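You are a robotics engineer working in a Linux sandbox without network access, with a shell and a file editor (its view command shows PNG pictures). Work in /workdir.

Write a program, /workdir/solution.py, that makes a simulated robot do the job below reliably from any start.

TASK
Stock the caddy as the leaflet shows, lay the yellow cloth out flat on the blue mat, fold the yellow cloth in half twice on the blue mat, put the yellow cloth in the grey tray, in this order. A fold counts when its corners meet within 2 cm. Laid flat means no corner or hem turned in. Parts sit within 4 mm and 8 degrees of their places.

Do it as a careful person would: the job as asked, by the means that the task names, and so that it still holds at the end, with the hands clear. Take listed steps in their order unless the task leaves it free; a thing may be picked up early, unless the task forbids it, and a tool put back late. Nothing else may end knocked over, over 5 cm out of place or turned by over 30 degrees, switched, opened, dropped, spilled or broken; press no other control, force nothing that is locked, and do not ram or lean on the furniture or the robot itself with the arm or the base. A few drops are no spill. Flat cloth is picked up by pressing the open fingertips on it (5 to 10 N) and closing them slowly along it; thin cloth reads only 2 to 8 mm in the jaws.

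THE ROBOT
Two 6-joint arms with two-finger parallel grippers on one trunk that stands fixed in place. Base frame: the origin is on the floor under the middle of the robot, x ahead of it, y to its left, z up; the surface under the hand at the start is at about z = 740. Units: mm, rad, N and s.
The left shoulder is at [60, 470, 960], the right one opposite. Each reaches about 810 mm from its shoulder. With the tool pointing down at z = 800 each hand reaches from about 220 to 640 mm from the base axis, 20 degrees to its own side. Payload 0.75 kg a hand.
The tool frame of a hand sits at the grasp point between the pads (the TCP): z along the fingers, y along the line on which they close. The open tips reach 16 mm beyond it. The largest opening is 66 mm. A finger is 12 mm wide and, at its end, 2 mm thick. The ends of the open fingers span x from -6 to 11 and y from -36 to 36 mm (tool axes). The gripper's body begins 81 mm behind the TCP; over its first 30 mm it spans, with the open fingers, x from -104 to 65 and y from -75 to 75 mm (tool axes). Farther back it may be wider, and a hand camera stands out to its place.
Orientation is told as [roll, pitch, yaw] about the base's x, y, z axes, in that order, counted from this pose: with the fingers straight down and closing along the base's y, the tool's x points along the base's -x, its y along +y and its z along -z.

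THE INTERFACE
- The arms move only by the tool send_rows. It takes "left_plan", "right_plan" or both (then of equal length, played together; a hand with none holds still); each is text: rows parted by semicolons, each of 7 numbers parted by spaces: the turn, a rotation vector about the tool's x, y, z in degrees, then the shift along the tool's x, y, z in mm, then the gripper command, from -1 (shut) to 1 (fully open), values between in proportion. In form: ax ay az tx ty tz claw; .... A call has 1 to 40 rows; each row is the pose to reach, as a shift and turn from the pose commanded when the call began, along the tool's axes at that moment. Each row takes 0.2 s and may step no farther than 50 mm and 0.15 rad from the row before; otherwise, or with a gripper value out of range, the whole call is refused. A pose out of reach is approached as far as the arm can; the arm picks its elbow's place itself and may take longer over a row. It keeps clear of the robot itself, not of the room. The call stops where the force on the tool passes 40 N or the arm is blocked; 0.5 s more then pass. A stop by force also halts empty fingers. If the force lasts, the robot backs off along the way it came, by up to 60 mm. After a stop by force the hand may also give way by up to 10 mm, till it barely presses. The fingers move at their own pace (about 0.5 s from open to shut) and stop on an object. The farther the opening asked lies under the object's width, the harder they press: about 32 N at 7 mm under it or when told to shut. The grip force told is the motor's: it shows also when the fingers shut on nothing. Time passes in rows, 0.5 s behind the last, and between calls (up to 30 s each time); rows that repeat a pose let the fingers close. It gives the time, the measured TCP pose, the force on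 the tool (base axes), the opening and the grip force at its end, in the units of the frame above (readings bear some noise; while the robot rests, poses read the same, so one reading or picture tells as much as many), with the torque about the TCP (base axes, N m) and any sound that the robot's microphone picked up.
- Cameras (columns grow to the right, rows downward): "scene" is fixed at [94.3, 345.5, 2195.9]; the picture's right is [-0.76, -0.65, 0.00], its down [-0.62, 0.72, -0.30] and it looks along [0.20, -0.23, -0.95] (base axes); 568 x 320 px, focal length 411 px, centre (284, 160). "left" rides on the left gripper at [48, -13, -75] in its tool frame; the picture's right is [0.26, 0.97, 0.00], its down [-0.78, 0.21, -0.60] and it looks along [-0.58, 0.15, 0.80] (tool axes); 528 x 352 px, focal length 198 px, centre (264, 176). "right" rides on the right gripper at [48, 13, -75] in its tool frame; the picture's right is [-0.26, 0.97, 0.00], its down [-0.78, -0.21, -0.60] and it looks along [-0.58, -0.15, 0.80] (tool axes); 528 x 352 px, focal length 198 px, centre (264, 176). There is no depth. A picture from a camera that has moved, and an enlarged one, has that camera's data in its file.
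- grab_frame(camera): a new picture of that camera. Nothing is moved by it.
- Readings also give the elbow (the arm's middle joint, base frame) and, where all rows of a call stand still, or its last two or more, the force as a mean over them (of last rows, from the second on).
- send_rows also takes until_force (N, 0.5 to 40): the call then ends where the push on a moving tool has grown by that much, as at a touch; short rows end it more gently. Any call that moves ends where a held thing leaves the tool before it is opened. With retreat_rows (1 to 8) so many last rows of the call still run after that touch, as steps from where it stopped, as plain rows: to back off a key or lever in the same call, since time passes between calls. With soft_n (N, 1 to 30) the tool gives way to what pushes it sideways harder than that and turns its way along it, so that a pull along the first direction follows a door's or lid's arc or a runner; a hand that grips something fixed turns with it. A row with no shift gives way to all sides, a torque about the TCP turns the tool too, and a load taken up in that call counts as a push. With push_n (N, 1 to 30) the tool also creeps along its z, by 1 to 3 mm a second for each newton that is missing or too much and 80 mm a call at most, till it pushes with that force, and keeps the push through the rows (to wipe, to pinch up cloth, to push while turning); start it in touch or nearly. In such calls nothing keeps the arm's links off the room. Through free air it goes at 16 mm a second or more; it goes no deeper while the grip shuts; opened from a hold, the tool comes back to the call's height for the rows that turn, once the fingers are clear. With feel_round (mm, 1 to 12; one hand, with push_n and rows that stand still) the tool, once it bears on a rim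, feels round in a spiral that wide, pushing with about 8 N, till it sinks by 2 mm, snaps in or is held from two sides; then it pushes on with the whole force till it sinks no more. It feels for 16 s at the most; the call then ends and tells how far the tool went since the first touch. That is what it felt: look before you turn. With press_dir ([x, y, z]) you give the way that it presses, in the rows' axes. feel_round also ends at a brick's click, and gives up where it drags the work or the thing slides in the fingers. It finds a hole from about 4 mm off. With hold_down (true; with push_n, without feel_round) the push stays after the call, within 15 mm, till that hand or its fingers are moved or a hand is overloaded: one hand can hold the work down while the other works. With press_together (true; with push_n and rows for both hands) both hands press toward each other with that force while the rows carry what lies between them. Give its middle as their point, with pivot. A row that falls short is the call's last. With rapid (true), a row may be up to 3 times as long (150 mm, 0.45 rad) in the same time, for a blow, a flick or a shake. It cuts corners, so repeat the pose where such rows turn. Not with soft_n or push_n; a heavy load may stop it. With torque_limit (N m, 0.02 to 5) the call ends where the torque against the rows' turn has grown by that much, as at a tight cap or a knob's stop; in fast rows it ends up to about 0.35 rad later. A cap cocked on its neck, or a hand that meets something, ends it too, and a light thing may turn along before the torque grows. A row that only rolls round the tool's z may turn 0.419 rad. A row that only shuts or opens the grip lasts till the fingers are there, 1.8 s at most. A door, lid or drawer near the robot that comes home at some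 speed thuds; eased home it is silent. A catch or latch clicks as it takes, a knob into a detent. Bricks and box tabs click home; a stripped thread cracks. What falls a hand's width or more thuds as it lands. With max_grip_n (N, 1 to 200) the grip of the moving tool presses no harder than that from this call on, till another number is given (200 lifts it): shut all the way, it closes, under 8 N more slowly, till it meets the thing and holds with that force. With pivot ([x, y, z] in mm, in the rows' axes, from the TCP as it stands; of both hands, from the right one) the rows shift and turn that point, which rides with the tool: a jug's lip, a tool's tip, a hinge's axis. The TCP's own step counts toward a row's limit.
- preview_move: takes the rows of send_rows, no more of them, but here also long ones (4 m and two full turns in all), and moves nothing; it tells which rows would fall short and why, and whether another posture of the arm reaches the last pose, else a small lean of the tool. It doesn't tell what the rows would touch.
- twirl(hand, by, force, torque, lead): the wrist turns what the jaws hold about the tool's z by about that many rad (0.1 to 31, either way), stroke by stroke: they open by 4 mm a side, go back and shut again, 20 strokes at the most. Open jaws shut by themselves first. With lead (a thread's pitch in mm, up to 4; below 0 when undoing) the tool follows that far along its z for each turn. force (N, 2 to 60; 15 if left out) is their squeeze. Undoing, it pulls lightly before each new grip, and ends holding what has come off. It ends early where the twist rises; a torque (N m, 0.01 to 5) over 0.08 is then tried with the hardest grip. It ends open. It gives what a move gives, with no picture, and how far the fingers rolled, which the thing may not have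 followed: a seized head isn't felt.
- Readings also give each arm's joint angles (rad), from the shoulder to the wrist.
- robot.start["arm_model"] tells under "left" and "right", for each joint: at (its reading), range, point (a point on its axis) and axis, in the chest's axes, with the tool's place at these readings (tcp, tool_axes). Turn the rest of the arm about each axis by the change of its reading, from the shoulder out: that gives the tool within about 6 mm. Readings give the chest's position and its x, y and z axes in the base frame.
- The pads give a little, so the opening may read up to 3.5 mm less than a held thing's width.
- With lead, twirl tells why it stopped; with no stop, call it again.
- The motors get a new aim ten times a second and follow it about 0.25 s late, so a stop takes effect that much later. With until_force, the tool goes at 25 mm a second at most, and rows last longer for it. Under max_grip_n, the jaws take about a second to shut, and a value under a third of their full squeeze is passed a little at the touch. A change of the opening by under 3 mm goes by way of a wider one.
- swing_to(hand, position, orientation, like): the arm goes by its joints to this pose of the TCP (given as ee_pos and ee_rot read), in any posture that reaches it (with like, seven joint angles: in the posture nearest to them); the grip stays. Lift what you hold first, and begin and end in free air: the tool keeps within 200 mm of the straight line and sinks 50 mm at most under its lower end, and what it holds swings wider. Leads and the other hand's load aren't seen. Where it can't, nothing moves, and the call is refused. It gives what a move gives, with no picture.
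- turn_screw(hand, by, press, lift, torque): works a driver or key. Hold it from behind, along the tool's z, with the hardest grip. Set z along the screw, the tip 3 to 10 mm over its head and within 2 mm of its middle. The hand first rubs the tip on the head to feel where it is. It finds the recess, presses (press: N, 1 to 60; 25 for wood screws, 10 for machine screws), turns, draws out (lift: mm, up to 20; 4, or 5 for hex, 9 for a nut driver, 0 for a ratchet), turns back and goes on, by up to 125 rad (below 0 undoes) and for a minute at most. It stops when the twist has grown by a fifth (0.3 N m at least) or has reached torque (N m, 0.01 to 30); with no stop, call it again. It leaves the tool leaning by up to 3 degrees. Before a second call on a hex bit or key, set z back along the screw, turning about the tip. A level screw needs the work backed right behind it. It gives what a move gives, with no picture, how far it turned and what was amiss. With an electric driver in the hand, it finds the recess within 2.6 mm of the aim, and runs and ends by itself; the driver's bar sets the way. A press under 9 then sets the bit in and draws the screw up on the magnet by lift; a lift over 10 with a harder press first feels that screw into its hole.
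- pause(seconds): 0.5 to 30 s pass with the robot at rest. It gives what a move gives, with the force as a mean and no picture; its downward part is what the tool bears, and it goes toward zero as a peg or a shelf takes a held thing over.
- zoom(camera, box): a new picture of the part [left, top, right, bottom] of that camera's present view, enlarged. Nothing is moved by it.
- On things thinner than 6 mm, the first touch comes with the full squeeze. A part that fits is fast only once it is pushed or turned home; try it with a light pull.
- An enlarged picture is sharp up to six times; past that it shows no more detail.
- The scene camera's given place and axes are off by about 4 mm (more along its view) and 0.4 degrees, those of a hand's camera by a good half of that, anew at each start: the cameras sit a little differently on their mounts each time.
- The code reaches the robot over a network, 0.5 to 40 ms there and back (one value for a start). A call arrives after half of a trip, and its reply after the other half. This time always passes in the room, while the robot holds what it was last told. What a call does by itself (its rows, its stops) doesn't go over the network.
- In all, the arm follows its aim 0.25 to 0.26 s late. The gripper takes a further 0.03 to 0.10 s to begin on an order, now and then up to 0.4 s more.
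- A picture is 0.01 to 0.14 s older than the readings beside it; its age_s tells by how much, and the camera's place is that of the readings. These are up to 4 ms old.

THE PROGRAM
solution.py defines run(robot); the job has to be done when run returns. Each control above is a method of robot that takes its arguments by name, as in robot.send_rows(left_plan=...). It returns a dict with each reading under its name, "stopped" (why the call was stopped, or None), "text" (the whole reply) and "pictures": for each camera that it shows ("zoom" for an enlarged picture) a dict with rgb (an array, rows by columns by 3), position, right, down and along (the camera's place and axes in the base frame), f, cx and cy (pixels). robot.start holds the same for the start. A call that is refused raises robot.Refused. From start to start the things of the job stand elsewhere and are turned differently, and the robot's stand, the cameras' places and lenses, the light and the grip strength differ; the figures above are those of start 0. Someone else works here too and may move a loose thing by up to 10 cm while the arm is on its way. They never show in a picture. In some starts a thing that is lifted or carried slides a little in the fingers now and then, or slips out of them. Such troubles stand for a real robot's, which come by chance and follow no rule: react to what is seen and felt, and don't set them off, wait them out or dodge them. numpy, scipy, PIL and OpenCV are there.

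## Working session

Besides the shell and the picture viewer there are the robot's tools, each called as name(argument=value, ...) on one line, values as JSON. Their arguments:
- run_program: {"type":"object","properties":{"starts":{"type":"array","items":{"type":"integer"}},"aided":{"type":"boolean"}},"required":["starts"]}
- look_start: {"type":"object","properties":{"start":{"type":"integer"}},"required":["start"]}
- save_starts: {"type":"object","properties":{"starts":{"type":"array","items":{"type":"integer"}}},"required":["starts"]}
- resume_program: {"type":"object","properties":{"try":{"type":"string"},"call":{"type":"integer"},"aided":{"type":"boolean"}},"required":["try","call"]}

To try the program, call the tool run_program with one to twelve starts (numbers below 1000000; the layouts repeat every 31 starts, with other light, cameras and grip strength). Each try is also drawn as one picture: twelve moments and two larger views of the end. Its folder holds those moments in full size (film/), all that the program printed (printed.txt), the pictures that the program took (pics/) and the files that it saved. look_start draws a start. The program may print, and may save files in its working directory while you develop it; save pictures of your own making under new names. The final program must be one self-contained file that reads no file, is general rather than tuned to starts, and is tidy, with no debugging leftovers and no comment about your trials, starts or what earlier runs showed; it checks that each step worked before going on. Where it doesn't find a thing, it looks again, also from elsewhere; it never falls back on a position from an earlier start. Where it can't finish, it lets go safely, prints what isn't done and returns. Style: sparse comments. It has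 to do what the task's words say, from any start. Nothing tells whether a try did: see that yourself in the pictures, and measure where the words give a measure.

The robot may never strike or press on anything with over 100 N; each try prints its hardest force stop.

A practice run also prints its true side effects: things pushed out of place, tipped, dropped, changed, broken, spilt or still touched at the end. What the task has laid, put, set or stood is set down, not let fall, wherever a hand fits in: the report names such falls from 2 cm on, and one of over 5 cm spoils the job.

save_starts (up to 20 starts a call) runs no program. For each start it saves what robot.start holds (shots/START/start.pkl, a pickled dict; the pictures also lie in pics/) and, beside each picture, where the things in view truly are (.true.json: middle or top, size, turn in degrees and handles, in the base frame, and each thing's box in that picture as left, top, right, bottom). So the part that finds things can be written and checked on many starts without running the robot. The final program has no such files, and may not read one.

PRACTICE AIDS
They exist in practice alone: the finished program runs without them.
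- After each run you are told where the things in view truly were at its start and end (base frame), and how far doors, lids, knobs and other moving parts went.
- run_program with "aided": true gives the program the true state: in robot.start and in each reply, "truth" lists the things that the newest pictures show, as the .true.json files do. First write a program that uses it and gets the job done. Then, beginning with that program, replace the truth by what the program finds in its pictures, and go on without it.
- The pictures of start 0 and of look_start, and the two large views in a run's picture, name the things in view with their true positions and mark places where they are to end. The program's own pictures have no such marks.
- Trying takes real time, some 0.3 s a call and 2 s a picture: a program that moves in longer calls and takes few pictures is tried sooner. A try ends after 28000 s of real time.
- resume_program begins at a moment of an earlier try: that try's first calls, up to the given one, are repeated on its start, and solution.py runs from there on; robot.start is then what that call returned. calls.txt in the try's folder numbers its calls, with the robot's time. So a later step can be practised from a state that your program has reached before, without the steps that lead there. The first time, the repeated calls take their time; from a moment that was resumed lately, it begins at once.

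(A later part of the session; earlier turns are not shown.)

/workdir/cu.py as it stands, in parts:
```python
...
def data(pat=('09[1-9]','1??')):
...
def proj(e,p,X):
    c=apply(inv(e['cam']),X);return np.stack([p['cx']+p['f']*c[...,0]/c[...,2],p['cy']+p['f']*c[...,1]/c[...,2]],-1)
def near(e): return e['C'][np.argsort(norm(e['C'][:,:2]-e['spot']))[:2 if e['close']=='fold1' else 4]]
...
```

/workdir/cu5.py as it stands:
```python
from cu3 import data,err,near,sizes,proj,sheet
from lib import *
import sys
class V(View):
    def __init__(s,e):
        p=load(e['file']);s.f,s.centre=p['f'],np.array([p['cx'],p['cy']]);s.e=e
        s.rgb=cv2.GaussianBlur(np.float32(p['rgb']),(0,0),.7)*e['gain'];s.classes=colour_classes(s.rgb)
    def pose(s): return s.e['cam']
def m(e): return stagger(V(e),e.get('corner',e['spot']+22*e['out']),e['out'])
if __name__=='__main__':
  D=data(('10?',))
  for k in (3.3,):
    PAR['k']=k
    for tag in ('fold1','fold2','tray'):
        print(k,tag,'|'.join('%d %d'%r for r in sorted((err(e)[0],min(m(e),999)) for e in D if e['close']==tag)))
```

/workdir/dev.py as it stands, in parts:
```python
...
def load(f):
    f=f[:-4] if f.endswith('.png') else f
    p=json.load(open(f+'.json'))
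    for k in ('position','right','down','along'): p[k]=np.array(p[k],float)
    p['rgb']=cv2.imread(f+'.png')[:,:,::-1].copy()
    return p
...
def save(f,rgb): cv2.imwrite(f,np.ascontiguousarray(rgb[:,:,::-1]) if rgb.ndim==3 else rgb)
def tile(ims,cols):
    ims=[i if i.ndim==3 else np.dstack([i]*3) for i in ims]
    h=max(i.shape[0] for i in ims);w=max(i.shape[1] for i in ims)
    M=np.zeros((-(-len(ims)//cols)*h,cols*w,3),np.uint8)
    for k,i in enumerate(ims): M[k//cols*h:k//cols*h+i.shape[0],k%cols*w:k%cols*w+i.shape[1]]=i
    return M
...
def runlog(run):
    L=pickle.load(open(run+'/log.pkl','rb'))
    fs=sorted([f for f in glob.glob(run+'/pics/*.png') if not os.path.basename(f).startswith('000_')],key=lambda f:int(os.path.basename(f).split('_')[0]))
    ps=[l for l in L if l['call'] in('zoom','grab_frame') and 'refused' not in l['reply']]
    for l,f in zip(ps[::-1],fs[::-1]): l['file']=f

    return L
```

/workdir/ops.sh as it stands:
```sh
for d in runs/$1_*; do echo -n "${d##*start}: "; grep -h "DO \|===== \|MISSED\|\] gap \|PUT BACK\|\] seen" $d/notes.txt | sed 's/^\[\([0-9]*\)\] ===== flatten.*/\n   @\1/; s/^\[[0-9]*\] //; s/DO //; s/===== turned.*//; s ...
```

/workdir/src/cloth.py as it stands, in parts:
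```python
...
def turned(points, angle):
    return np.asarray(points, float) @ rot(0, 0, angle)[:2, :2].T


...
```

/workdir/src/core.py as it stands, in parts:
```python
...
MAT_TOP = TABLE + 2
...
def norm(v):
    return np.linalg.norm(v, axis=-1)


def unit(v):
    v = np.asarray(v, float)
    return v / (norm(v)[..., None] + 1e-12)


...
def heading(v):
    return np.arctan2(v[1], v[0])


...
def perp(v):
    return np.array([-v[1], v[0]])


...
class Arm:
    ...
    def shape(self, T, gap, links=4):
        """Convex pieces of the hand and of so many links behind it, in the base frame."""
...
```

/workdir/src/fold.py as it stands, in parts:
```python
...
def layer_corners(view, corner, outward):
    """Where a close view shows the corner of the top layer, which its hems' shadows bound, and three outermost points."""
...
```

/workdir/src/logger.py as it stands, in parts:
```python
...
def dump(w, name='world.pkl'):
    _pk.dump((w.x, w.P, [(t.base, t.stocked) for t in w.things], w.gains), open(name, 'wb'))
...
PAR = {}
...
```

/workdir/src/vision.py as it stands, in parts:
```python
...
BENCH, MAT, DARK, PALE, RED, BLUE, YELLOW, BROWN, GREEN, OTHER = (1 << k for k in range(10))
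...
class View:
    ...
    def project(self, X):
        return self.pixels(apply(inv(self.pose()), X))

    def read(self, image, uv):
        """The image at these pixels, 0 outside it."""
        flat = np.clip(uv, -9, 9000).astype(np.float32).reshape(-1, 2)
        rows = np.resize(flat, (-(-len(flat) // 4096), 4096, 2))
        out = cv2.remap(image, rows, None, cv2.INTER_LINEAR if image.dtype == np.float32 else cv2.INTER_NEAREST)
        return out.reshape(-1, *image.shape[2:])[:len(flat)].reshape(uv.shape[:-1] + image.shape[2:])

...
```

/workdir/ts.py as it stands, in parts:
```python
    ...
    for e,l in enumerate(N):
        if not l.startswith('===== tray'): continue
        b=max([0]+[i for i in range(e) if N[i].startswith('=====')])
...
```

```bash
cd /workdir && for k in 267 281; do n=$(grep -n "PUT BACK" runs/117_start$k/notes.txt | head -1 | cut -d: -f1); sed -n "$((n-4)),$((n+8))p" runs/117_start$k/notes.txt | cut -c1-210; echo; done; for k in 262 267; do grep -B12 "===== fold1" runs/117_start$k/notes.txt | grep "flat\|corner\|fold1\|gaps\|skew" | cut -c1-200; echo; done; ls cu*.py; sed -n 1,40p cu8.py
```

```text
[573] nipped [2.0, 6.9] [[5.0, -2.0, 2.0], [13.0, -0.0, -2.0]] [[-3.0, 2.0, 18.0], [-4.0, -2.0, 13.0]]
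[574] up tips [[318, -46, 769], [329, -142, 763]] C [[324, -160, 762], [320, -163, 772], [567, -134, 752], [561, -136, 743]]
[574] gaps [2.0, 7.3]
[575] layers 7.30 0 391 480
[575] PUT BACK
[575] steer room [34, 59] apart 32.38 short [0, 0] end [[1, -1, -1], [-1, 0, 0]]
[578] cloth [[ 283 -160  745] [ 287 -163  753] [ 566 -134  752] [ 560 -136  743]] 0.47 760.00 area 194.53 [278   9 280  11]
[578] ===== fold2 3d [278.   9. 281.  11.] xy [278.   5. 281.   6.] diag [284. 275.] sides [263. 134. 280. 130.] ang [105. 107. 123.  99.] area 194.53
[578] ===== flatten 1098.40
[578] flaw 123.70 [263. 134. 280. 130.] [ 1.  2. 12.  2.] over -49.49 [-5. 31.]
[578] moves [(0.096, 'hem', 282), (0.077, 'chord', 307), (0.074, 'chord', 296)] [1.0, 1.0, 1.0, 0.25]
[578] plan 4.86 [('left', [307.0, -143.0], -79, 22, 30), ('right', [545.0, -119.0], -88, 5, 30)]
[580] unmoved 3.6936

[351] nipped [1.6, 2.0] [[10.0, -4.0, 3.0], [9.0, 4.0, 1.0]] [[-5.0, 4.0, 17.0], [-6.0, -3.0, 16.0]]
[352] up tips [[324, 40, 769], [331, -61, 770]] C [[574, -56, 757], [570, -57, 743], [299, -79, 754], [325, -82, 765]]
[352] gaps [1.6, 1.8]
[353] layers 1.80 265 397 479
[353] PUT BACK
[353] steer room [48, 60] apart 30.03 short [0, 0] end [[3, -3, -1], [-2, 0, -1]]
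[356] cloth [[579 -52 757] [575 -53 743] [301 -83 752] [312 -86 746]] 0.47 767.00 area 192.80 [269  14 275  12]
[356] ===== fold2 3d [269.  15. 276.  13.] xy [269.   4. 276.  11.] diag [280. 265.] sides [252. 127. 277. 124.] ang [112.  97. 126. 124.] area 192.80
[356] ===== flatten 585.00
[356] flaw 126.30 [252. 127. 277. 124.] [ 2.  0. 16.  5.] over -24.02 [ 5. 60.]
[356] moves [(0.076, 'chord', 302), (0.071, 'chord', 282), (0.07, 'chord', 278)] [1.0, 1.0, 1.0, 0.25]
[356] plan 3.73 [('left', [544.0, 57.0], -79, 17, 30), ('right', [325.0, -68.0], -88, 0, 30)]
[358] unmoved 0.955

[326] corner [[ 407.  131.] [ 444. -147.]] [[-3.  2.] [ 2.  2.]]
[329] corner [[ 403.  133.] [ 445. -145.]] [[-2.  0.] [-0. -1.]]
[336] ===== fold1 3d [ 51. 266.  14. 278.] xy [ 50. 266.  12. 278.] diag [278. 266.] sides [122. 267. 136. 273.] ang [105. 103. 103. 102.] area 189.31
[509] corner [[ 424.  130.] [ 447. -151.]] [[-2.  2.] [ 0.  0.]]
[512] corner [[ 423.  131.] [ 447. -151.]] [[-8. -0.] [-2. -1.]]
[519] ===== fold1 3d [ 15. 264.  29. 275.] xy [ 15. 264.  25. 275.] diag [289. 251.] sides [119. 283. 132. 281.] ang [118. 100. 110.  97.] area 197.62

[324] corner [[ 396.   41.] [ 452. -229.]] [[-4.  3.] [ 3.  4.]]
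[327] corner [[ 391.   43.] [ 454. -225.]] [[-2.  1.] [-1.  0.]]
[334] ===== fold1 3d [268.  16. 275.  13.] xy [268.  16. 275.   3.] diag [271. 272.] sides [135. 276. 135. 267.] ang [ 86. 103. 104. 115.] area 193.21
[524] corner [[ 435.   25.] [ 426. -259.]] [[ 1.  0.] [-3. -0.]]
[527] corner [[ 436.   25.] [ 423. -259.]] [[ 1. -2.] [ 1. -1.]]
[532] ===== fold1 3d [275.  16. 267.  19.] xy [275.  16. 267.  13.] diag [282. 260.] sides [126. 285. 126. 273.] ang [124. 108. 106. 113.] area 195.66
[619] corner [[ 413.   44.] [ 436. -235.]] [[-1.  5.] [-5.  5.]]
[622] corner [[ 411.   49.] [ 430. -230.]] [[-2. -0.] [-2. -1.]]
[629] ===== fold1 3d [282.  57. 227.  10.] xy [282.  57. 227.   4.] diag [280. 229.] sides [109. 278. 135. 277.] ang [ 95. 108. 108. 112.] area 189.02

cu.py
cu2.py
cu3.py
cu4.py
cu5.py
cu6.py
cu7.py
cu8.py
from cu5 import *
from multiprocessing import Pool
def f(e):
    S=Shape.__new__(Shape);S.points=e['points'];mid,_,a=cv2.minAreaRect(np.float32(S.points));S.middle,S.angle=np.array(mid),wrap(np.radians(a),np.pi/2)
    k=(turned(DIAGONALS,S.angle)@e['out']).argmax();C=near(e)
    return e['close'],int(err(e)[0]),int(norm(C[:,None]-C).max()),int(min(m(e),99)),int(max(2*wrap(b-5,HALF) for b in S.breadths(k)))
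R=[f(e) for e in data(('111','112','113','114')) if e['close']!='fold1']
for tag in ('fold2','tray'):
    print(tag,' | '.join('%d/%d: %d,%d'%r[1:] for r in sorted((r for r in R if r[0]==tag),key=lambda r:max(r[3:])) if r[1]<40 and (r[2]>16 or max(r[3:])>16)))
```

```bash
cd /workdir && cat src/logger.py | sed -n 1,86p | cut -c1-220; cat sq.py | head -30
```

```text
import pickle as _pk, time as _tm, traceback as _tb
LOG = []
NOTES = []
def note(*a):
    NOTES.append('[%d] ' % len(LOG) + ' '.join(np.array2string(x, precision=2, suppress_small=True, max_line_width=200).replace('\n', '') if isinstance(x, np.ndarray) else '%.2f' % x if isinstance(x, float) else str(x) f
def keep(**k):
    if LOG: LOG[-1].setdefault('extra', {}).update(k)
class Logged:
    def __init__(s, r):
        s._r = r; s.start = r.start; s.Refused = r.Refused
    def __getattr__(s, n):
        def f(**k):
            t = _tm.time()
            if LOG and LOG[-1]['reply'].get('time_s', 0) > PAR.get('tmax', 1e9) and n == 'zoom': raise TimeoutError
            try:
                a = getattr(s._r, n)(**k)
            except s.Refused as e:
                LOG.append(dict(call=n, args=k, reply={'refused': str(e)}, real=0)); raise
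            LOG.append(dict(call=n, args=k, reply={x: y for x, y in a.items() if x != 'pictures'}, real=_tm.time() - t))
            return a
        return f
def logged(main):
    def run(robot):
        t = _tm.time()
        _pk.dump({k: v for k, v in robot.start.items() if k != 'pictures'}, open('start.pkl', 'wb'))
        try:
            main(Logged(robot))
        except Exception:
            note(_tb.format_exc()); print(_tb.format_exc().split('\n')[-2])
        note('real', _tm.time() - t, 'cpu', _tm.process_time())
        _pk.dump(LOG, open('log.pkl', 'wb')); open('notes.txt', 'w').write('\n'.join(NOTES) + '\n')
    return run
def snap(view, world, tag):
    im = np.clip(view.rgb, 0, 255).astype(np.uint8)
    im[view.classes == 0] = im[view.classes == 0] // 2 + np.uint8([70, 0, 70])
    for (x, y), g in zip(*world.debug): cv2.circle(im, (int(x * 16), int(y * 16)), 20, (0, 255, 0) if g else (255, 0, 0), -1, cv2.LINE_AA, 4)
    SNAPS.append((len(LOG), tag, im))
    if len(SNAPS) > 300: SNAPS.pop(0)
SNAPS = []
SHOWN = []
def show(k, s, outline=False):
    im = np.clip(s.rgb, 0, 255).astype(np.uint8).copy()
    c = [t for t in LOG[-1]['reply'].get('truth', []) if t['name'] == 'yellow cloth']
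    if c:
        C = np.array(c[0]['own_corners']); m = [t for r in [k.body.robot.start] + [l['reply'] for l in LOG[:12]] for t in r.get('truth', []) if t['name'] == 'blue mat']
        C[:, :2] += k.world.mat.xy - m[0]['top'][:2]; s.true = C
        if not outline: note('cloth', C.astype(int), c[0]['lies_open'], c[0]['top_z'], 'area', s.area ** .5, norm(C - np.roll(C, 1, 0)).astype(int))
        for j, p in enumerate(C): cv2.circle(im, tuple(int(v) for v in p[:2] - s.origin), 5, [(255, 0, 0), (0, 255, 0), (255, 0, 255), (0, 255, 255)][j], 1)
    if outline and s.found: cv2.polylines(im, [np.int32(s.points - s.origin)], True, (255, 255, 255))
    im = np.ascontiguousarray(im.transpose(1, 0, 2)[::-1, ::-1, ::-1])
    cv2.putText(im, str(len(LOG)), (40, 60), 0, .7, (255, 255, 255), 2)
    cv2.imwrite('top_%03d.png' % len(LOG), im)
def dump(w, name='world.pkl'):
    _pk.dump((w.x, w.P, [(t.base, t.stocked) for t in w.things], w.gains), open(name, 'wb'))
def resumed(robot, run):
    import json
    d = '/workdir/runs/' + run; now = robot.start
    robot.start = _pk.load(open(d + '/start.pkl', 'rb'))
    robot.start['pictures'] = {c: dict(json.load(open(f'{d}/pics/000_{c}.json')), rgb=cv2.imread(f'{d}/pics/000_{c}.png')) for c in ('scene', 'left', 'right')}
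    b = Body(robot); w = World(b)
    w.x[:], w.P, B, w.gains = _pk.load(open(d + '/world.pkl', 'rb'))
    for t, x in zip(w.things, B): t.base, t.stocked = x if isinstance(x, tuple) else (x, False)
    b.take(robot.pause(seconds=.5))
    for a in b.arms.values(): b.swing(a, a.tool)
    return b, w, 'left_ee_pos' in now
def closeup(w, a, r=55):
    w.zoom(a.side, tips(a.tool) + ring(8) * r)
    c = [t for t in LOG[-1]['reply'].get('truth', []) if t['name'] == 'yellow cloth']
    if c:
        m = [t for t in w.body.robot.start['truth'] if t['name'] == 'blue mat']
        C = np.array(c[0]['own_corners']) + at(w.mat.xy - m[0]['top'][:2], 0) - tips(a.tool)
        note('corner-tip', a.side, C[norm(C).argmin()].round())
def variant(first):
    import glob, os
    return sum(int(os.path.basename(d)[:3]) >= first for d in glob.glob('/workdir/runs/*') if os.path.exists(d + '/notes.txt'))
def corners(w):
    c = [t for t in LOG[-1]['reply'].get('truth', []) if t['name'] == 'yellow cloth']
    m = [t for r in [w.body.robot.start] + [l['reply'] for l in LOG[:12]] for t in r.get('truth', []) if t['name'] == 'blue mat']
    return np.array(c[0]['own_corners']) + at(w.mat.xy - m[0]['top'][:2], 0) if c else np.zeros((4, 3))
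def state(w,arms,tag): note(tag,'tips',[tips(a.tool).round().astype(int).tolist() for a in arms],'C',corners(w).round().astype(int).tolist())
PAR = {}
def vary(edge=False): PAR.update(mode='A' if edge else str(np.random.choice(list(PAR['modes']))), wing=int(np.random.choice([13, 21])))
def rep(w, s, tag):
    C = corners(w); D = C - np.roll(C, 1, 0)
    note('=====', tag, '3d', norm(D).round(), 'xy', norm(D[:, :2]).round(), 'diag', norm(C[:2] - C[2:]).round(), 'sides', s.sides.round(), 'ang', s.angles(14)[s.ends].round(), 'area', s.area ** .5)
def tell_flaw(f, s): note('flaw', s.rucks(), s.sides.round(), np.array([s.recess(k) for k in range(4)]).round(), 'over', f.world.mat.beyond(s.quad).max(), (s.middle - f.centre).round())
# sq.py size cols run:from:to ... : top views labelled with the op that led to them
from dev import *
import sys,re
S=int(sys.argv[1]);ims=[];M=int(os.environ.get('M',70))
for a in sys.argv[3:]:
    r,lo,hi=a.split(':');d=glob.glob('runs/'+r.replace('_','_start'))[0];op=''
    N=[(int(l[1:l.index(']')]),l.split('] ',1)[1]) for l in open(d+'/notes.txt') if re.match(r'\[\d+\] ',l)];prev=0
    T=sorted(glob.glob(d+'/**/top_*.png',recursive=True),key=lambda f:int(f.split('_')[-1][:-4]));T={int(f.split('_')[-1][:-4]):f for f in T}
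    for c,f in T.items():
        op=' '.join(t.split()[1] if t[0]=='D' else 'x' for k,t in N if (t.startswith('DO') and (prev<k<=c if 'stroke' in t else prev<=k<c)) or (t.startswith('MISSED') and prev<=k<c));prev=c
        if int(lo)<=c<=int(hi):
            p=cv2.resize(cv2.imread(f)[M:-M,M:-M,::-1],(S,S),interpolation=cv2.INTER_AREA);cv2.putText(p,'%s:%d %s'%(r[4:],c,op),(3,12),0,.42,(255,255,255),1);ims.append(p)
save('v/a.png',tile(ims,int(sys.argv[2])))
```

```bash
cd /workdir && cat cu5.py | cut -c1-260; sed -n 1,30p cu.py | cut -c1-260; grep -n "def breadths" -A12 src/cloth.py; grep -n "def settle" -A16 src/cloth.py
```

```text
from cu3 import data,err,near,sizes,proj,sheet
from lib import *
import sys
class V(View):
    def __init__(s,e):
        p=load(e['file']);s.f,s.centre=p['f'],np.array([p['cx'],p['cy']]);s.e=e
        s.rgb=cv2.GaussianBlur(np.float32(p['rgb']),(0,0),.7)*e['gain'];s.classes=colour_classes(s.rgb)
    def pose(s): return s.e['cam']
def m(e): return stagger(V(e),e.get('corner',e['spot']+22*e['out']),e['out'])
if __name__=='__main__':
  D=data(('10?',))
  for k in (3.3,):
    PAR['k']=k
    for tag in ('fold1','fold2','tray'):
        print(k,tag,'|'.join('%d %d'%r for r in sorted((err(e)[0],min(m(e),999)) for e in D if e['close']==tag)))
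from lib import *
def data(pat=('09[1-9]','1??')):
    D=[]
    for d in sorted(sum([glob.glob('runs/%s_*'%p) for p in pat],[])):
        try: L=runlog(d)
        except Exception: continue
        for i,l in enumerate(L):
            e=l.get('extra',{})
            if 'close' in e: D.append(dict(e,name=d[5:8]+'_'+d.split('start')[1]+':%d'%(i+1),file=l['file']))
    return D
def proj(e,p,X):
    c=apply(inv(e['cam']),X);return np.stack([p['cx']+p['f']*c[...,0]/c[...,2],p['cy']+p['f']*c[...,1]/c[...,2]],-1)
def near(e): return e['C'][np.argsort(norm(e['C'][:,:2]-e['spot']))[:2 if e['close']=='fold1' else 4]]
def err(e):
    C=near(e);return norm(C[:,None,:2]-C[:,:2]).max(),norm(C[:,None]-C).max()
def sheet(D,S=260,cols=6):
    ims=[]
    for e in D:
        p=load(e['file']);im=p['rgb'].copy();k=S/max(im.shape);im=cv2.resize(im,None,fx=k,fy=k,interpolation=cv2.INTER_AREA)
        for u in proj(e,p,near(e))*k: cv2.circle(im,(int(u[0]),int(u[1])),2,(255,0,0),-1)
        cv2.putText(im,e['name']+' %d/%d'%err(e),(3,12),0,.42,(255,255,255),1);ims.append(im)
    save('v/a.png',tile(ims,cols))
if __name__=='__main__':
    D=[e for e in data() if e['close']=='fold2'][-24:];print(load(D[0]['file'])['rgb'].shape,load(D[0]['file'])['f']);sheet(D)
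84:    def breadths(self, k):
85-        """Along and across, beside a corner."""
86-        local = turned(self.points - self.middle, -self.angle) * DIAGONALS[k]
87-        return [np.ptp(local[abs(local[:, j].max() - 30 - local[:, j]) < 4, 1 - j]) for j in (0, 1)]
88-
89-    def covers(self, xy):
90-        u, v = np.moveaxis(np.clip(np.int32(xy - self.origin), 0, len(self.mask) - 1), -1, 0)
91-        return self.mask[v, u] > 0
92-
93-    def inward(self, i, span=22):
94-        return turned(unit(self.point(i + span) - self.point(i - span)), np.pi / 2)
95-
96-    def angles(self, span):
353:    def settle(self, arms, way):
354-        """Let go of a hem that lies as it was picked up, and press flat what the jaws have raised."""
355-        rows = [(-1, 0, 18, 0, 0, 0), *((-2, 0, 11 + o / 14, 0, 0, o) for o in (0, 0, 28, 56, 56)), (-2, 0, 50, 0, 0, 56)]
356-        for ahead, apart in ((-4, 0), (11, 8)):
357-            rows += [(ahead, apart, z, 0, force, 4) for z, force in (
358-                (50, 0), (46, 0), (32, 0), (20, 0), (10, 0), (3, 4), (3, 7), (3, 7), (20, 0), (45, 0))]
359-        self.trace(arms, way, rows)
360-
361-    def unhook(self, arms, way, thickness, pins=(22,)):
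362-        """Let go of a hem that has been turned over. Then one fingertip pins the cloth while the other brushes it out."""
363-        rows = [(1, 0, thickness + 9, TILT, 0, o) for o in (0, 0, 8, 16, 24, 24)]
364-        rows += [(ahead, 0, thickness + z, TILT, 0, 24) for ahead, z in ((7, 13), (13, 16), (19, 24), (16, 42), (0, 46))]
365-        self.trace(arms, way, rows)
366-        state(self.world, arms, 'let go')  # DEV
367-        rows = []
368-        for pin in pins:
369-            rows += [(-pin, 0, thickness + z, -.05, 0, 4) for z in (44, 30, 16, 6)]
```

```bash
cd /workdir && cat > cu9.py <<'E'
from cu5 import *
def panel(e,S=200):
    v=V(e);P=layer_corners(v,e['corner'],e['out']);plain,pts=PAR['dbg']
    steps, angle = np.arange(-88, 24, .5), heading(e['out']) - np.pi / 4
    grid = np.stack(np.meshgrid(steps, steps), -1)
    uv = v.project(np.dstack([e['corner'] + turned(grid, angle), np.full(grid.shape[:2], MAT_TOP + 5)]))
    im=v.read(v.rgb,uv);g=im[...,:2].sum(-1);y=v.read(v.classes,uv)==YELLOW;lo,hi=np.percentile(g[y],[1,99]);lo-=10
    a=np.repeat(np.uint8(np.clip((g-lo)/(hi-lo)*255,0,255))[...,None],3,2);a[~y]=(0,0,90);b=a.copy();b[y&~plain]=(200,0,200)
    for p in pts[::-1]: cv2.circle(b,tuple(np.int32((p+88)*2).tolist()),4,(0,255,0) if (p==pts[0]).all() else (0,255,255),1)
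    for c in near(e):
        u=proj(e,load(e['file']),c);j=np.unravel_index(norm(uv-u).argmin(),uv.shape[:2]);cv2.circle(a,(int(j[1]),int(j[0])),2,(255,0,0),-1)
    im=cv2.resize(np.hstack([a,b]),(2*S,S),interpolation=cv2.INTER_AREA);cv2.putText(im,e['name']+' %s t%d seen %d'%(e['close'],err(e)[0],norm(P[:,None]-P).max()),(3,S-5),0,.42,(255,255,0),1);return im
def gap(e):
    P=layer_corners(V(e),e['corner'],e['out']);return 99 if P is None else norm(P[:,None]-P).max()
if __name__=='__main__':
    D=[e for e in data(('117',)) if abs(gap(e)-err(e)[0])>10.5];print(len(D))
    save('v/a.png',tile([panel(e,190) for e in D],4))
E
python3 cu9.py
```

```text
23Traceback (most recent call last):
  File "/workdir/cu9.py", line 17, in <module>
    save('v/a.png',tile([panel(e,190) for e in D],4))
                         ~~~~~^^^^^^^
  File "/workdir/cu9.py", line 11, in panel
    u=proj(e,load(e['file']),c);j=np.unravel_index(norm(uv-u).argmin(),uv.shape[:2]);cv2.circle(a,(int(j[1]),int(j[0])),2,(255,0,0),-1)
TypeError: proj() takes 2 positional arguments but 3 were given
```

View /workdir/v/a.png

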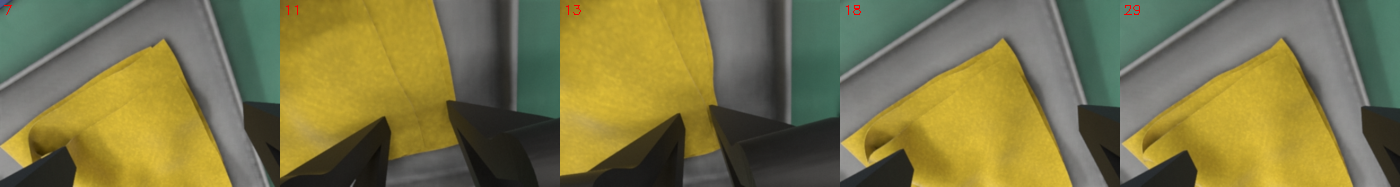

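```bash
cd /workdir && sed -i "s/u=proj(e,load(e\['file'\]),c)/u=v.project(c)/; s/    D=\[e for e in data((.117.,)) if abs(gap(e)-err(e)\[0\])>10.5\];print(len(D))/    D=[e for e in data(('117',)) if abs(gap(e)-err(e)[0])>9.5];D=list({(e['name'][:7],e['close'],int(e['name'][8:])\/\/60):e for e in D}.values());print(len(D))/" cu9.py && python3 cu9.py
```

```text
21
```

View /workdir/v/a.png

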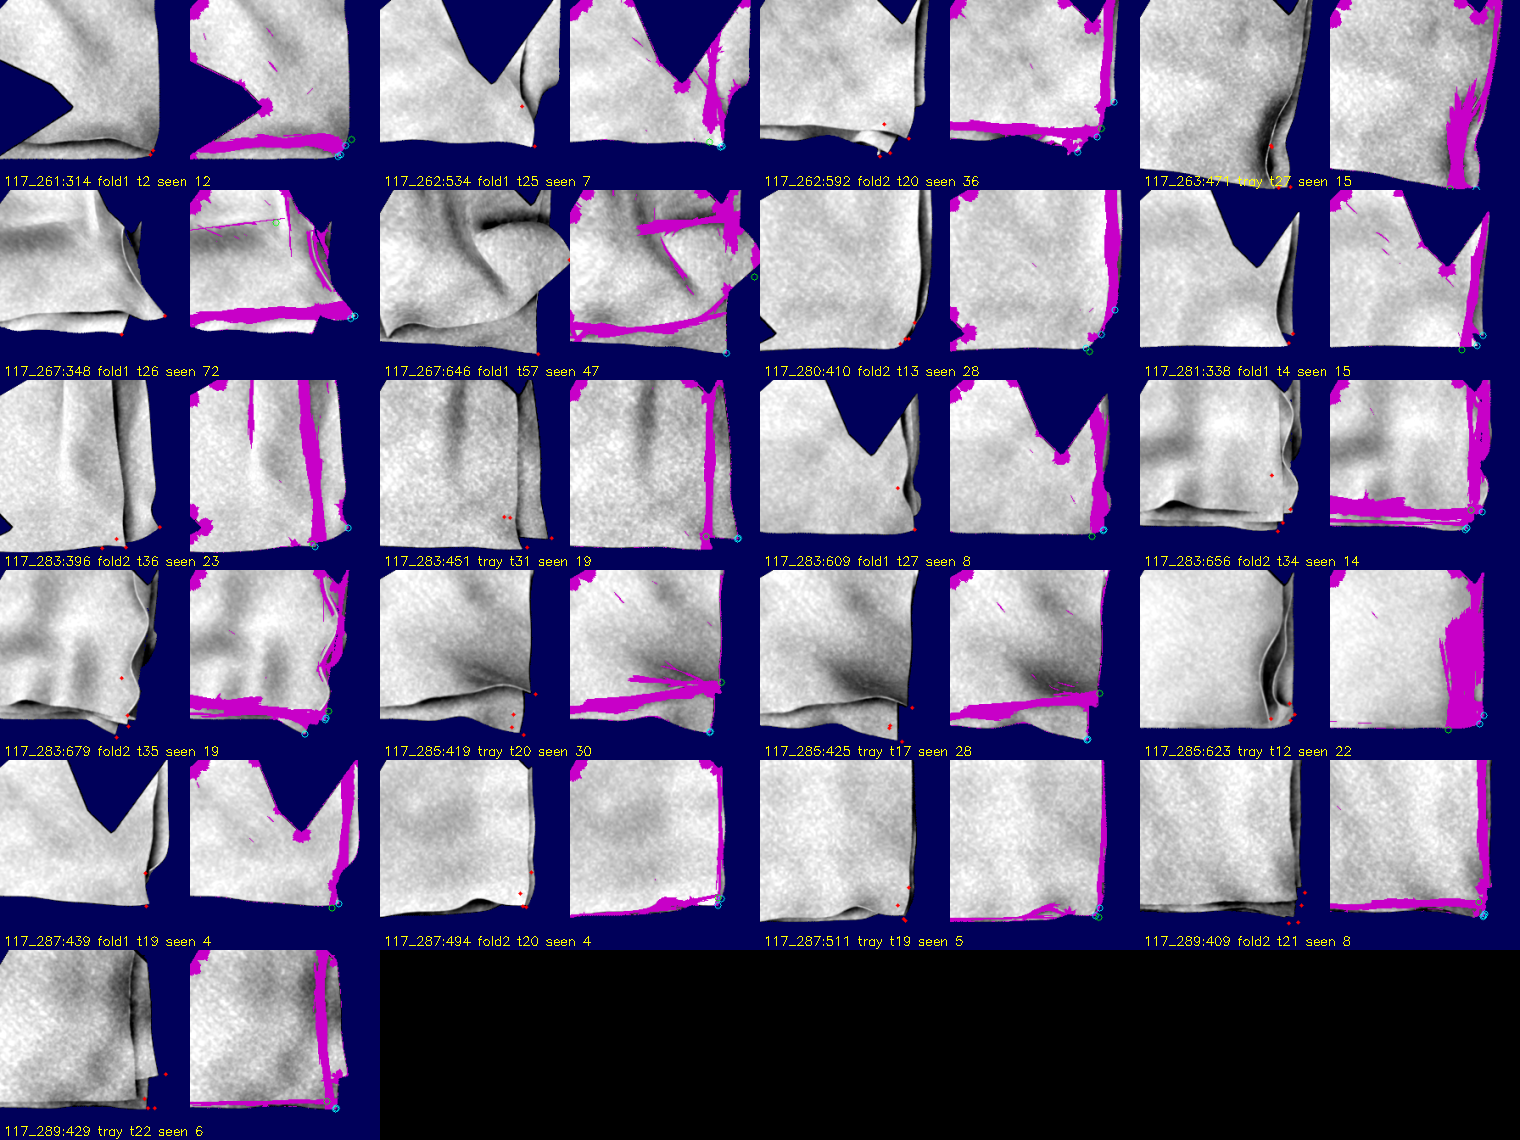

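```bash
cd /workdir && cat > sg.py <<'E'
from cu5 import *
import re
# signed offsets of the four corners at first sight after fold 2 / in the tray
for d in sorted(glob.glob('runs/11[1-47]_*')):
    N=[(int(l[1:l.index(']')]),l.split('] ',1)[1]) for l in open(d+'/notes.txt') if re.match(r'\[\d+\] ',l)];C=None;order=None;out=''
    for k,t in N:
        if t.startswith('cloth [['): C=np.array(re.findall(r'-?\d+',t.split(']]')[0]),float).reshape(4,3)
        if t.startswith('===== flat '): F=C
        if t.startswith('===== turned'):
            top=np.argsort(F[:,0])[:2];far=np.argsort(-C[:,0])[:2]
            try: order=[[i for i in range(4) if (i in top)==a and (i in far)==b][0] for a,b in ((0,1),(1,1),(1,0),(0,0))]
            except IndexError: order=None
        if t.startswith(('===== fold2','===== tray')) and order:
            L=runlog(d);c=[x for x in L[k-1]['reply']['truth'] if x['name']=='yellow cloth'][0];Q=np.array(c['own_corners'])[order,:2];mid=np.array(c['middle'][:2])
            if norm(Q[:,None]-Q).max()>50: continue
            o=unit(Q.mean(0)-mid)
            if 'fold2' in t: s=np.sign(o[1]);out+='\n'+d[5:8]+'_'+d[-3:]
            w=turned(o,-s*np.pi/4);A=np.array([w,s*perp(w)]);R=((Q-Q[:2].mean(0))@A.T).round().astype(int)
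            out+=' %s al %s lat %s'%(t[6],R[:,0],R[:,1]);PAR.setdefault(t[6],[]).append(R)
    print(re.sub(' +',' ',out),end='')
for k in 'ft': R=np.array(PAR[k]);print('\n',k,len(R),R.mean(0).T.round(1),R.std(0).T.round(1))
import pickle;pickle.dump({k:PAR[k] for k in 'ft'},open('sg.pkl','wb'))
for k in 'ft':
  R=np.array(PAR[k],float)
  for dy in (-4,0,4):
    print(k,dy,[(dx,'%.1f'%g.mean(),int((g<18).sum())) for dx in (0,3,6,9) for Q in [R+np.array([[0,0],[0,0],[dx,dy],[dx,dy]])] for g in [norm(Q[:,None]-Q[:,:,None]).max((1,2))]])
E
python3 sg.py
```

```text
Traceback (most recent call last):
  File "/workdir/sg.py", line 14, in <module>
    L=runlog(d);c=[x for x in L[k-1]['reply']['truth'] if x['name']=='yellow cloth'][0];Q=np.array(c['own_corners'])[order,:2];mid=np.array(c['middle'][:2])
                                                                                                                                            ~^^^^^^^^^^
KeyError: 'middle'
```

```bash
cd /workdir && python3 - <<'E'
from lib import *
L=runlog('runs/117_start289');print([x for x in L[428]['reply']['truth'] if x['name']=='yellow cloth'])
E
```

```text
[{'name': 'yellow cloth', 'centre': [362.0, -378.0, 748.0], 'corners': [[294.0, -446.0, 759.0], [432.0, -453.0, 751.0], [435.0, -311.0, 745.0], [293.0, -307.0, 750.0]], 'top_z': 766.0, 'own_corners': [[298.0, -313.0, 752.0], [293.0, -311.0, 749.0], [293.0, -307.0, 750.0], [313.0, -301.0, 747.0]], 'lies_open': 0.25}]
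```

```bash
cd /workdir && sed -i "s/c\['middle'\]/c['centre']/" sg.py && python3 sg.py
```

```text
111_194 f al [-6 6 4 6] lat [ 0 0 11 9] t al [-4 4 2 2] lat [ 0 0 10 11]
111_195 f al [-3 3 -5 -3] lat [ 1 -1 12 9] t al [-4 4 -2 -6] lat [ 1 -1 13 12]
111_196 f al [ 1 -1 12 -1] lat [ 0 0 -12 -11]
111_196 f al [-2 2 0 -8] lat [ 3 -3 13 2] t al [ -1 1 0 -14] lat [ 3 -3 11 -1]
111_197 f al [ -4 4 19 -17] lat [ 7 -7 4 -7]
111_198 f al [ 0 0 18 11] lat [-2 2 4 -1] t al [ 0 0 14 3] lat [-1 1 2 1]
111_198 f al [-3 3 6 6] lat [ 2 -2 12 10] t al [-3 3 5 0] lat [ 1 -1 12 12]
111_199 f al [ 0 0 6 -8] lat [ 2 -2 3 -1] t al [ 0 0 4 -10] lat [ 2 -2 1 -2]
111_200 f al [-5 5 5 -7] lat [ 3 -3 2 6]
111_201 f al [ -1 1 -8 -14] lat [-2 2 7 8] t al [ -1 1 -17 -23] lat [ 1 -1 9 12]
111_202 f al [ -2 2 -21 -3] lat [ 3 -3 26 4]
111_203 f al [-2 2 12 6] lat [ 1 -1 -4 -6] t al [-1 1 12 -2] lat [ 1 -1 -5 -6]
111_205 f al [-3 3 22 -2] lat [ 1 -1 0 -22]
111_205 f al [-3 3 18 -4] lat [ 2 -2 -1 -20]
112_220 f al [ -2 2 20 -11] lat [ 1 -1 -13 -8]
112_221 f al [ -4 4 -11 -6] lat [ 2 -2 5 7] t al [ -1 1 -21 -15] lat [ 1 -1 10 12]
112_222 f al [0 0 0 0] lat [-1 1 7 10] t al [0 0 0 0] lat [-1 1 7 10] t al [ -1 1 0 -14] lat [ 0 0 5 12]
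112_226 f al [-5 5 16 -9] lat [ 1 -1 -17 -4]
112_227 f al [-4 4 10 -1] lat [ 2 -2 12 -2]
113_229 f al [-3 3 20 14] lat [ 1 -1 -10 5]
113_230 f al [0 0 5 3] lat [-1 1 -4 0] t al [0 0 5 3] lat [-1 1 -4 0] t al [-1 1 1 -7] lat [-1 1 -3 4]
113_231 f al [-2 2 11 1] lat [ 1 -1 7 10] t al [-2 2 4 -7] lat [ 2 -2 6 10]
113_232 f al [-5 5 6 -3] lat [ 1 -1 -1 4] t al [ -3 3 4 -10] lat [ 1 -1 -1 1]
113_233 f al [ -3 3 -12 -16] lat [ 1 -1 12 12]
113_234 f al [-2 2 12 0] lat [ 0 0 -5 -1] t al [ 0 0 7 -23] lat [ 0 0 -5 4]
113_234 f al [ -4 4 -1 -12] lat [ 1 -1 4 6] t al [ -5 5 0 -15] lat [ 2 -2 4 7]
113_235 f al [-5 5 1 -5] lat [ 4 -4 4 7] t al [ -5 5 -3 -11] lat [ 3 -3 2 9]
113_236 f al [-2 2 -1 -4] lat [0 0 4 7] t al [ -2 2 1 -10] lat [ 1 -1 3 7]
113_248 f al [-6 6 6 -8] lat [ 6 -6 -7 2] t al [ -4 4 2 -17] lat [ 4 -4 -6 4]
113_248 f al [-3 3 -5 -2] lat [ 2 -2 -2 12] t al [-2 2 -7 -4] lat [ 3 -3 -1 12]
113_249 f al [-3 3 3 -1] lat [-9 9 33 9]
113_249 f al [-3 3 -2 -6] lat [ 2 -2 12 10] t al [-3 3 -1 -8] lat [ 2 -2 13 9]
113_250 f al [-5 5 4 -1] lat [ 2 -2 -3 -11] t al [ -5 5 5 -11] lat [ 2 -2 -5 -5]
113_251 f al [-2 2 2 -2] lat [ 2 -2 4 13] t al [-2 2 2 -2] lat [ 2 -2 4 13] t al [-2 2 1 -8] lat [ 2 -2 3 10]
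114_252 f al [-3 3 1 -6] lat [ 0 0 7 12] t al [ -3 3 3 -11] lat [ 1 -1 7 17]
114_252 f al [-5 5 1 1] lat [ 2 -2 9 -2] t al [-4 4 0 -4] lat [ 2 -2 7 0]
114_254 f al [ -2 2 1 -17] lat [ 2 -2 7 -1] t al [ -1 1 1 -22] lat [ 2 -2 7 4]
114_255 f al [ -5 5 7 -11] lat [ 2 -2 10 -18] t al [-5 5 2 -6] lat [ 2 -2 9 4]
114_256 f al [-5 5 -9 2] lat [ 4 -4 -10 1] t al [ -4 4 -10 -9] lat [ 3 -3 -11 2]
114_258 f al [-4 4 6 -1] lat [ 3 -3 -4 -4] t al [-3 3 5 -5] lat [ 3 -3 -3 -1]
114_259 f al [-1 1 7 -2] lat [ 1 -1 -3 -3] t al [-1 1 8 -1] lat [ 1 -1 -3 -2]
114_260 f al [ 1 -1 12 -2] lat [ 0 0 -9 -17] t al [ 0 0 11 -9] lat [ 1 -1 -9 -15]
114_264 f al [-3 3 -2 -8] lat [-2 2 4 2] t al [ -3 3 -3 -22] lat [-1 1 4 13]
114_264 f al [-4 4 0 -3] lat [ 2 -2 18 11]
114_265 f al [-2 2 6 -2] lat [ -2 2 -16 1] t al [ -1 1 6 -10] lat [-1 1 -4 1]
114_266 f al [ -5 5 2 -17] lat [ 1 -1 1 0] t al [ -5 5 3 -18] lat [ 2 -2 0 8]
114_266 f al [-2 2 2 -5] lat [-3 3 -3 2] t al [ -1 1 3 -11] lat [-2 2 -5 1]
117_261 f al [-4 4 -3 5] lat [ 3 -3 4 2] t al [-3 3 -9 -4] lat [ 3 -3 6 3]
117_262 f al [-14 14 8 -13] lat [-6 6 8 16]
117_263 f al [-4 4 11 4] lat [0 0 1 2] t al [-3 3 16 5] lat [ 1 -1 8 9]
117_279 f al [-2 2 12 3] lat [ 2 -2 2 10] t al [ -3 3 7 -15] lat [ 2 -2 8 16]
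117_280 f al [-3 3 6 1] lat [ 2 -2 -9 1]
117_280 f al [ -1 1 4 -15] lat [ 0 0 -14 -9] t al [-1 1 4 -3] lat [ -2 2 -11 -2]
117_282 f al [-6 6 -4 3] lat [ 5 -5 9 1] t al [-7 7 0 3] lat [ 4 -4 10 7]
117_283 f al [-4 4 31 10] lat [ 3 -3 -9 3] t al [-3 3 25 9] lat [ 0 0 10 16]
117_283 f al [-15 15 11 4] lat [-3 3 5 3] t al [-12 12 4 -7] lat [ 12 -12 -7 0]
117_285 f al [-5 5 3 -1] lat [ 1 -1 11 8] t al [ -5 5 3 -22] lat [ 1 -1 10 22]
117_285 f al [ 0 0 -1 -7] lat [-2 2 -3 -2] t al [ 1 -1 -1 -10] lat [-2 2 -8 1]
117_287 f al [-6 6 14 14] lat [ 4 -4 0 -1] t al [-5 5 14 15] lat [ 3 -3 1 0]
117_289 f al [-3 3 7 7] lat [ 0 0 -19 -15] t al [-2 2 9 -4] lat [ 0 0 -20 -5]
 f 60 [[-3.4  3.4  5.1 -2.7]
 [ 1.  -1.   1.9  1.2]] [[2.7 2.7 9.  7.3]
 [2.5 2.5 9.8 8.5]]

 t 48 [[-2.6  2.6  2.5 -7.7]
 [ 1.4 -1.4  1.9  5.4]] [[2.3 2.3 7.6 8.3]
 [2.2 2.2 7.4 7.1]]
f -4 [(0, '18.7', 36), (3, '19.1', 30), (6, '20.3', 26), (9, '22.1', 20)]
f 0 [(0, '18.7', 39), (3, '19.2', 34), (6, '20.3', 27), (9, '22.1', 21)]
f 4 [(0, '19.8', 24), (3, '20.2', 29), (6, '21.3', 22), (9, '22.9', 15)]
t -4 [(0, '17.6', 29), (3, '17.5', 29), (6, '18.0', 28), (9, '19.2', 25)]
t 0 [(0, '18.3', 28), (3, '18.1', 30), (6, '18.4', 29), (9, '19.3', 24)]
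t 4 [(0, '19.8', 21), (3, '19.5', 21), (6, '19.6', 19), (9, '20.3', 19)]
```

```bash
cd /workdir && cat > hid.py <<'E'
from cu5 import *
import re,pickle
from multiprocessing import Pool
D={e['name']:e for e in data(('11[1-47]',))}
def one(d):
    N=[(int(l[1:l.index(']')]),l.split('] ',1)[1]) for l in open(d+'/notes.txt') if re.match(r'\[\d+\] ',l)];out=[];order=None
    for k,t in N:
        if t.startswith('cloth [['): C=np.array(re.findall(r'-?\d+',t.split(']]')[0]),float).reshape(4,3)+.5
        if t.startswith('===== flat '): F=C
        if t.startswith('corner [['):
            v=np.array(re.findall(r'-?\d+\.|nan',t),float);c,s=v[:4].reshape(2,2),v[4:].reshape(2,2);w=perp(unit(c[1]-c[0]));hidden=np.isnan(s)
            c=c+np.clip(np.nan_to_num(np.where(np.isnan(s),s[::-1],s)),-12,12)@np.array([w,perp(w)])
        if t.startswith('===== turned'):
            top=np.argsort(F[:,0])[:2];far=np.argsort(-C[:,0])[:2]
            try: order=[[i for i in range(4) if (i in top)==a and (i in far)==b][0] for a,b in ((0,1),(1,1),(1,0),(0,0))]
            except IndexError: order=None
        if t.startswith('===== fold2') and order:
            E=[D[n] for j in range(k,k+8) for n in [d[5:8]+'_'+d[-3:]+':%d'%j] if n in D]
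            Q=C[order,:2]
            if not E or norm(Q[:,None]-Q).max()>50: continue
            e=E[0];P=layer_corners(V(e),e.get('corner',e['spot']+22*e['out']),e['out'])
            if P is None: continue
            j=norm(c-Q[0]).argmin();A=np.array([w,perp(w)*(1-2*j)])
            out.append((e['name'],((Q[:2]-c[j])@A.T).max(0),((P[1:]-c[j])@A.T).max(0),(Q@A.T).max(0)-(Q[:2]@A.T).max(0),err(e)[0],norm(P[:,None]-P).max(),hidden[j]*1))
    return out
R=sum(Pool(8).map(one,sorted(glob.glob('runs/11[1-47]_*'))),[])
for r in sorted(R,key=lambda r:r[2][0]): print(r[0][4:],*[np.round(x).astype(int) for x in r[2:6]],end=' | ')
a=np.array([r[1] for r in R]);b=np.array([r[2]-r[3] for r in R]);print('\n',a.mean(0),a.std(0),b.mean(0),b.std(0))
E
python3 hid.py | sed 's/  */ /g;s/\[ /[/g'
```

```text
265:358 [-13 17] [4 0] 19 9 | 254:334 [-11 3] [0 5] 19 20 | 287:494 [-9 -1] [7 1] 20 4 | 282:364 [-9 10] [0 5] 17 18 | 285:384 [-7 6] [0 11] 14 8 | 203:358 [-6 8] [10 0] 15 9 | 250:426 [-5 -21] [0 0] 14 10 | 248:587 [-5 -2] [0 10] 16 3 | 194:330 [-5 -4] [0 11] 16 5 | 233:325 [-4 0] [0 10] 23 26 | 230:484 [-4 -18] [4 0] 6 8 | 196:572 [-4 24] [0 9] 16 11 | 289:390 [-4 -5] [6 0] 21 17 | 199:512 [-3 -6] [6 1] 15 14 | 252:514 [-3 4] [0 8] 12 11 | 256:429 [-2 -11] [0 0] 15 12 | 236:366 [-2 -5] [0 7] 9 11 | 222:364 [-2 3] [0 9] 10 3 | 221:344 [-2 -2] [0 5] 16 17 | 226:380 [-1 0] [13 0] 28 27 | 200:337 [-1 -7] [1 4] 15 17 | 255:363 [0 -7] [1 8] 33 20 | 249:484 [1 -12] [0 11] 15 4 | 261:358 [2 -11] [2 1] 10 10 | 235:413 [2 -3] [0 3] 15 15 | 195:354 [2 -7] [0 11] 16 17 | 279:372 [2 1] [9 8] 14 14 | 280:410 [3 12] [4 0] 14 29 | 264:543 [3 11] [0 15] 20 7 | 201:349 [3 -24] [0 7] 17 17 | 263:409 [3 -3] [7 1] 15 13 | 266:595 [4 -17] [0 0] 9 11 | 231:395 [4 7] [8 9] 14 19 | 249:352 [5 7] [1 24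] 43 25 | 252:320 [6 -6] [0 12] 15 14 | 234:563 [6 -29] [0 5] 18 11 | 198:674 [8 0] [4 10] 14 2 | 283:650 [8 -7] [0 3] 31 22 | 232:567 [8 -5] [1 3] 10 18 | 285:596 [9 -16] [0 0] 8 14 | 264:323 [10 -2] [0 3] 11 12 | 205:482 [10 18] [15 0] 29 29 | 259:356 [11 -7] [6 0] 9 9 | 251:384 [12 6] [0 11] 16 11 | 280:639 [13 21] [4 0] 19 20 | 197:394 [13 -30] [16 0] 37 23 | 248:333 [14 -11] [0 0] 17 21 | 196:418 [14 -6] [11 0] 18 19 | 234:356 [14 -26] [11 0] 14 13 | 266:364 [14 -28] [0 1] 22 28 | 262:564 [14 -4] [0 11] 31 35 | 258:502 [15 -31] [2 0] 11 15 | 220:319 [16 -3] [18 0] 32 36 | 205:388 [16 10] [19 0] 33 33 | 283:396 [18 6] [27 2] 37 23 | 198:463 [21 -2] [18 1] 18 10 | 229:728 [25 -13] [17 4] 26 22 | 260:693 [54 6] [9 0] 17 16 | 
 [1.94 -7.75] [9.93 11.91] [0.37 -8.06] [9.68 12.24]
```

```bash
cd /workdir && for a in 114_start258:470:502 117_start283:362:396; do IFS=: read r lo hi <<< $a; awk -v lo=$lo -v hi=$hi '{k=substr($1,2)+0; if(k>=lo&&k<=hi) print}' runs/$r/notes.txt | grep "corner\|mid \|up tips\|let go\|cloth" | cut -c1-170; echo; done
```

```text
[470] cloth [[587 -22 751] [584 -11 744] [304   3 751] [317  -3 744]] 0.51 760.00 area 204.16 [270  13 280  16]
[484] up tips [[334, -31, 766], [327, -123, 767]] C [[571, -18, 751], [568, -8, 744], [334, -19, 779], [334, -24, 782]]
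[486] mid tips [[267, -30, 868], [265, -123, 868]] C [[456, 2, 751], [452, 12, 744], [268, -17, 881], [269, -22, 884]]
[488] corner [[ 437.   -5.] [ 434. -145.]] [[24. 17.] [39. 16.]]
[489] mid tips [[378, -21, 828], [383, -115, 828]] C [[458, 4, 751], [452, 12, 744], [381, -9, 842], [382, -13, 844]]
[491] corner [[ 462.   12.] [ 474. -129.]] [[-2.  4.] [-2.  3.]]
[492] mid tips [[409, -16, 792], [418, -110, 791]] C [[459, 5, 751], [452, 12, 744], [412, -3, 805], [415, -7, 806]]
[494] corner [[ 459.   16.] [ 471. -127.]] [[ 1. -0.] [-3. nan]]
[495] mid tips [[432, -14, 768], [439, -109, 767]] C [[466, 4, 752], [459, 11, 744], [435, -2, 781], [438, -5, 782]]
[496] let go tips [[436, -10, 792], [443, -113, 795]] C [[472, 5, 747], [464, 13, 743], [465, 5, 750], [469, 6, 748]]
[500] cloth [[477 -19 746] [470 -13 743] [472 -20 748] [479 -20 746]] 0.26 760.00 area 143.17 [2 9 8 7]

[366] cloth [[304  75 749] [578  53 747] [587  48 749] [310  66 759]] 0.50 759.00 area 199.42 [ 14 274  10 277]
[378] up tips [[332, 45, 763], [323, -53, 764]] C [[334, 60, 775], [571, 53, 747], [579, 47, 750], [333, 43, 771]]
[380] mid tips [[270, 57, 868], [260, -43, 867]] C [[272, 72, 880], [449, 104, 747], [458, 101, 749], [270, 56, 876]]
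[382] corner [[440.  64.] [424. -76.]] [[28. nan] [42. 36.]]
[383] mid tips [[385, 73, 828], [385, -28, 829]] C [[389, 87, 840], [449, 104, 747], [459, 101, 750], [387, 71, 836]]
[385] corner [[472.  97.] [470. -45.]] [[-7.  3.] [-2.  2.]]
[386] mid tips [[414, 73, 792], [417, -28, 794]] C [[420, 87, 803], [449, 104, 747], [459, 101, 750], [417, 71, 799]]
[388] corner [[465. 100.] [468. -43.]] [[-1.  1.] [ 1. nan]]
[389] mid tips [[437, 74, 767], [442, -26, 766]] C [[444, 87, 778], [451, 104, 748], [461, 100, 752], [441, 71, 774]]
[390] let go tips [[437, 73, 795], [440, -25, 794]] C [[464, 85, 756], [456, 104, 748], [465, 100, 748], [482, 85, 743]]
[394] cloth [[461 107 747] [447 105 744] [456 101 744] [483  98 743]] 0.28 770.00 area 146.32 [24 14  9 27]
```

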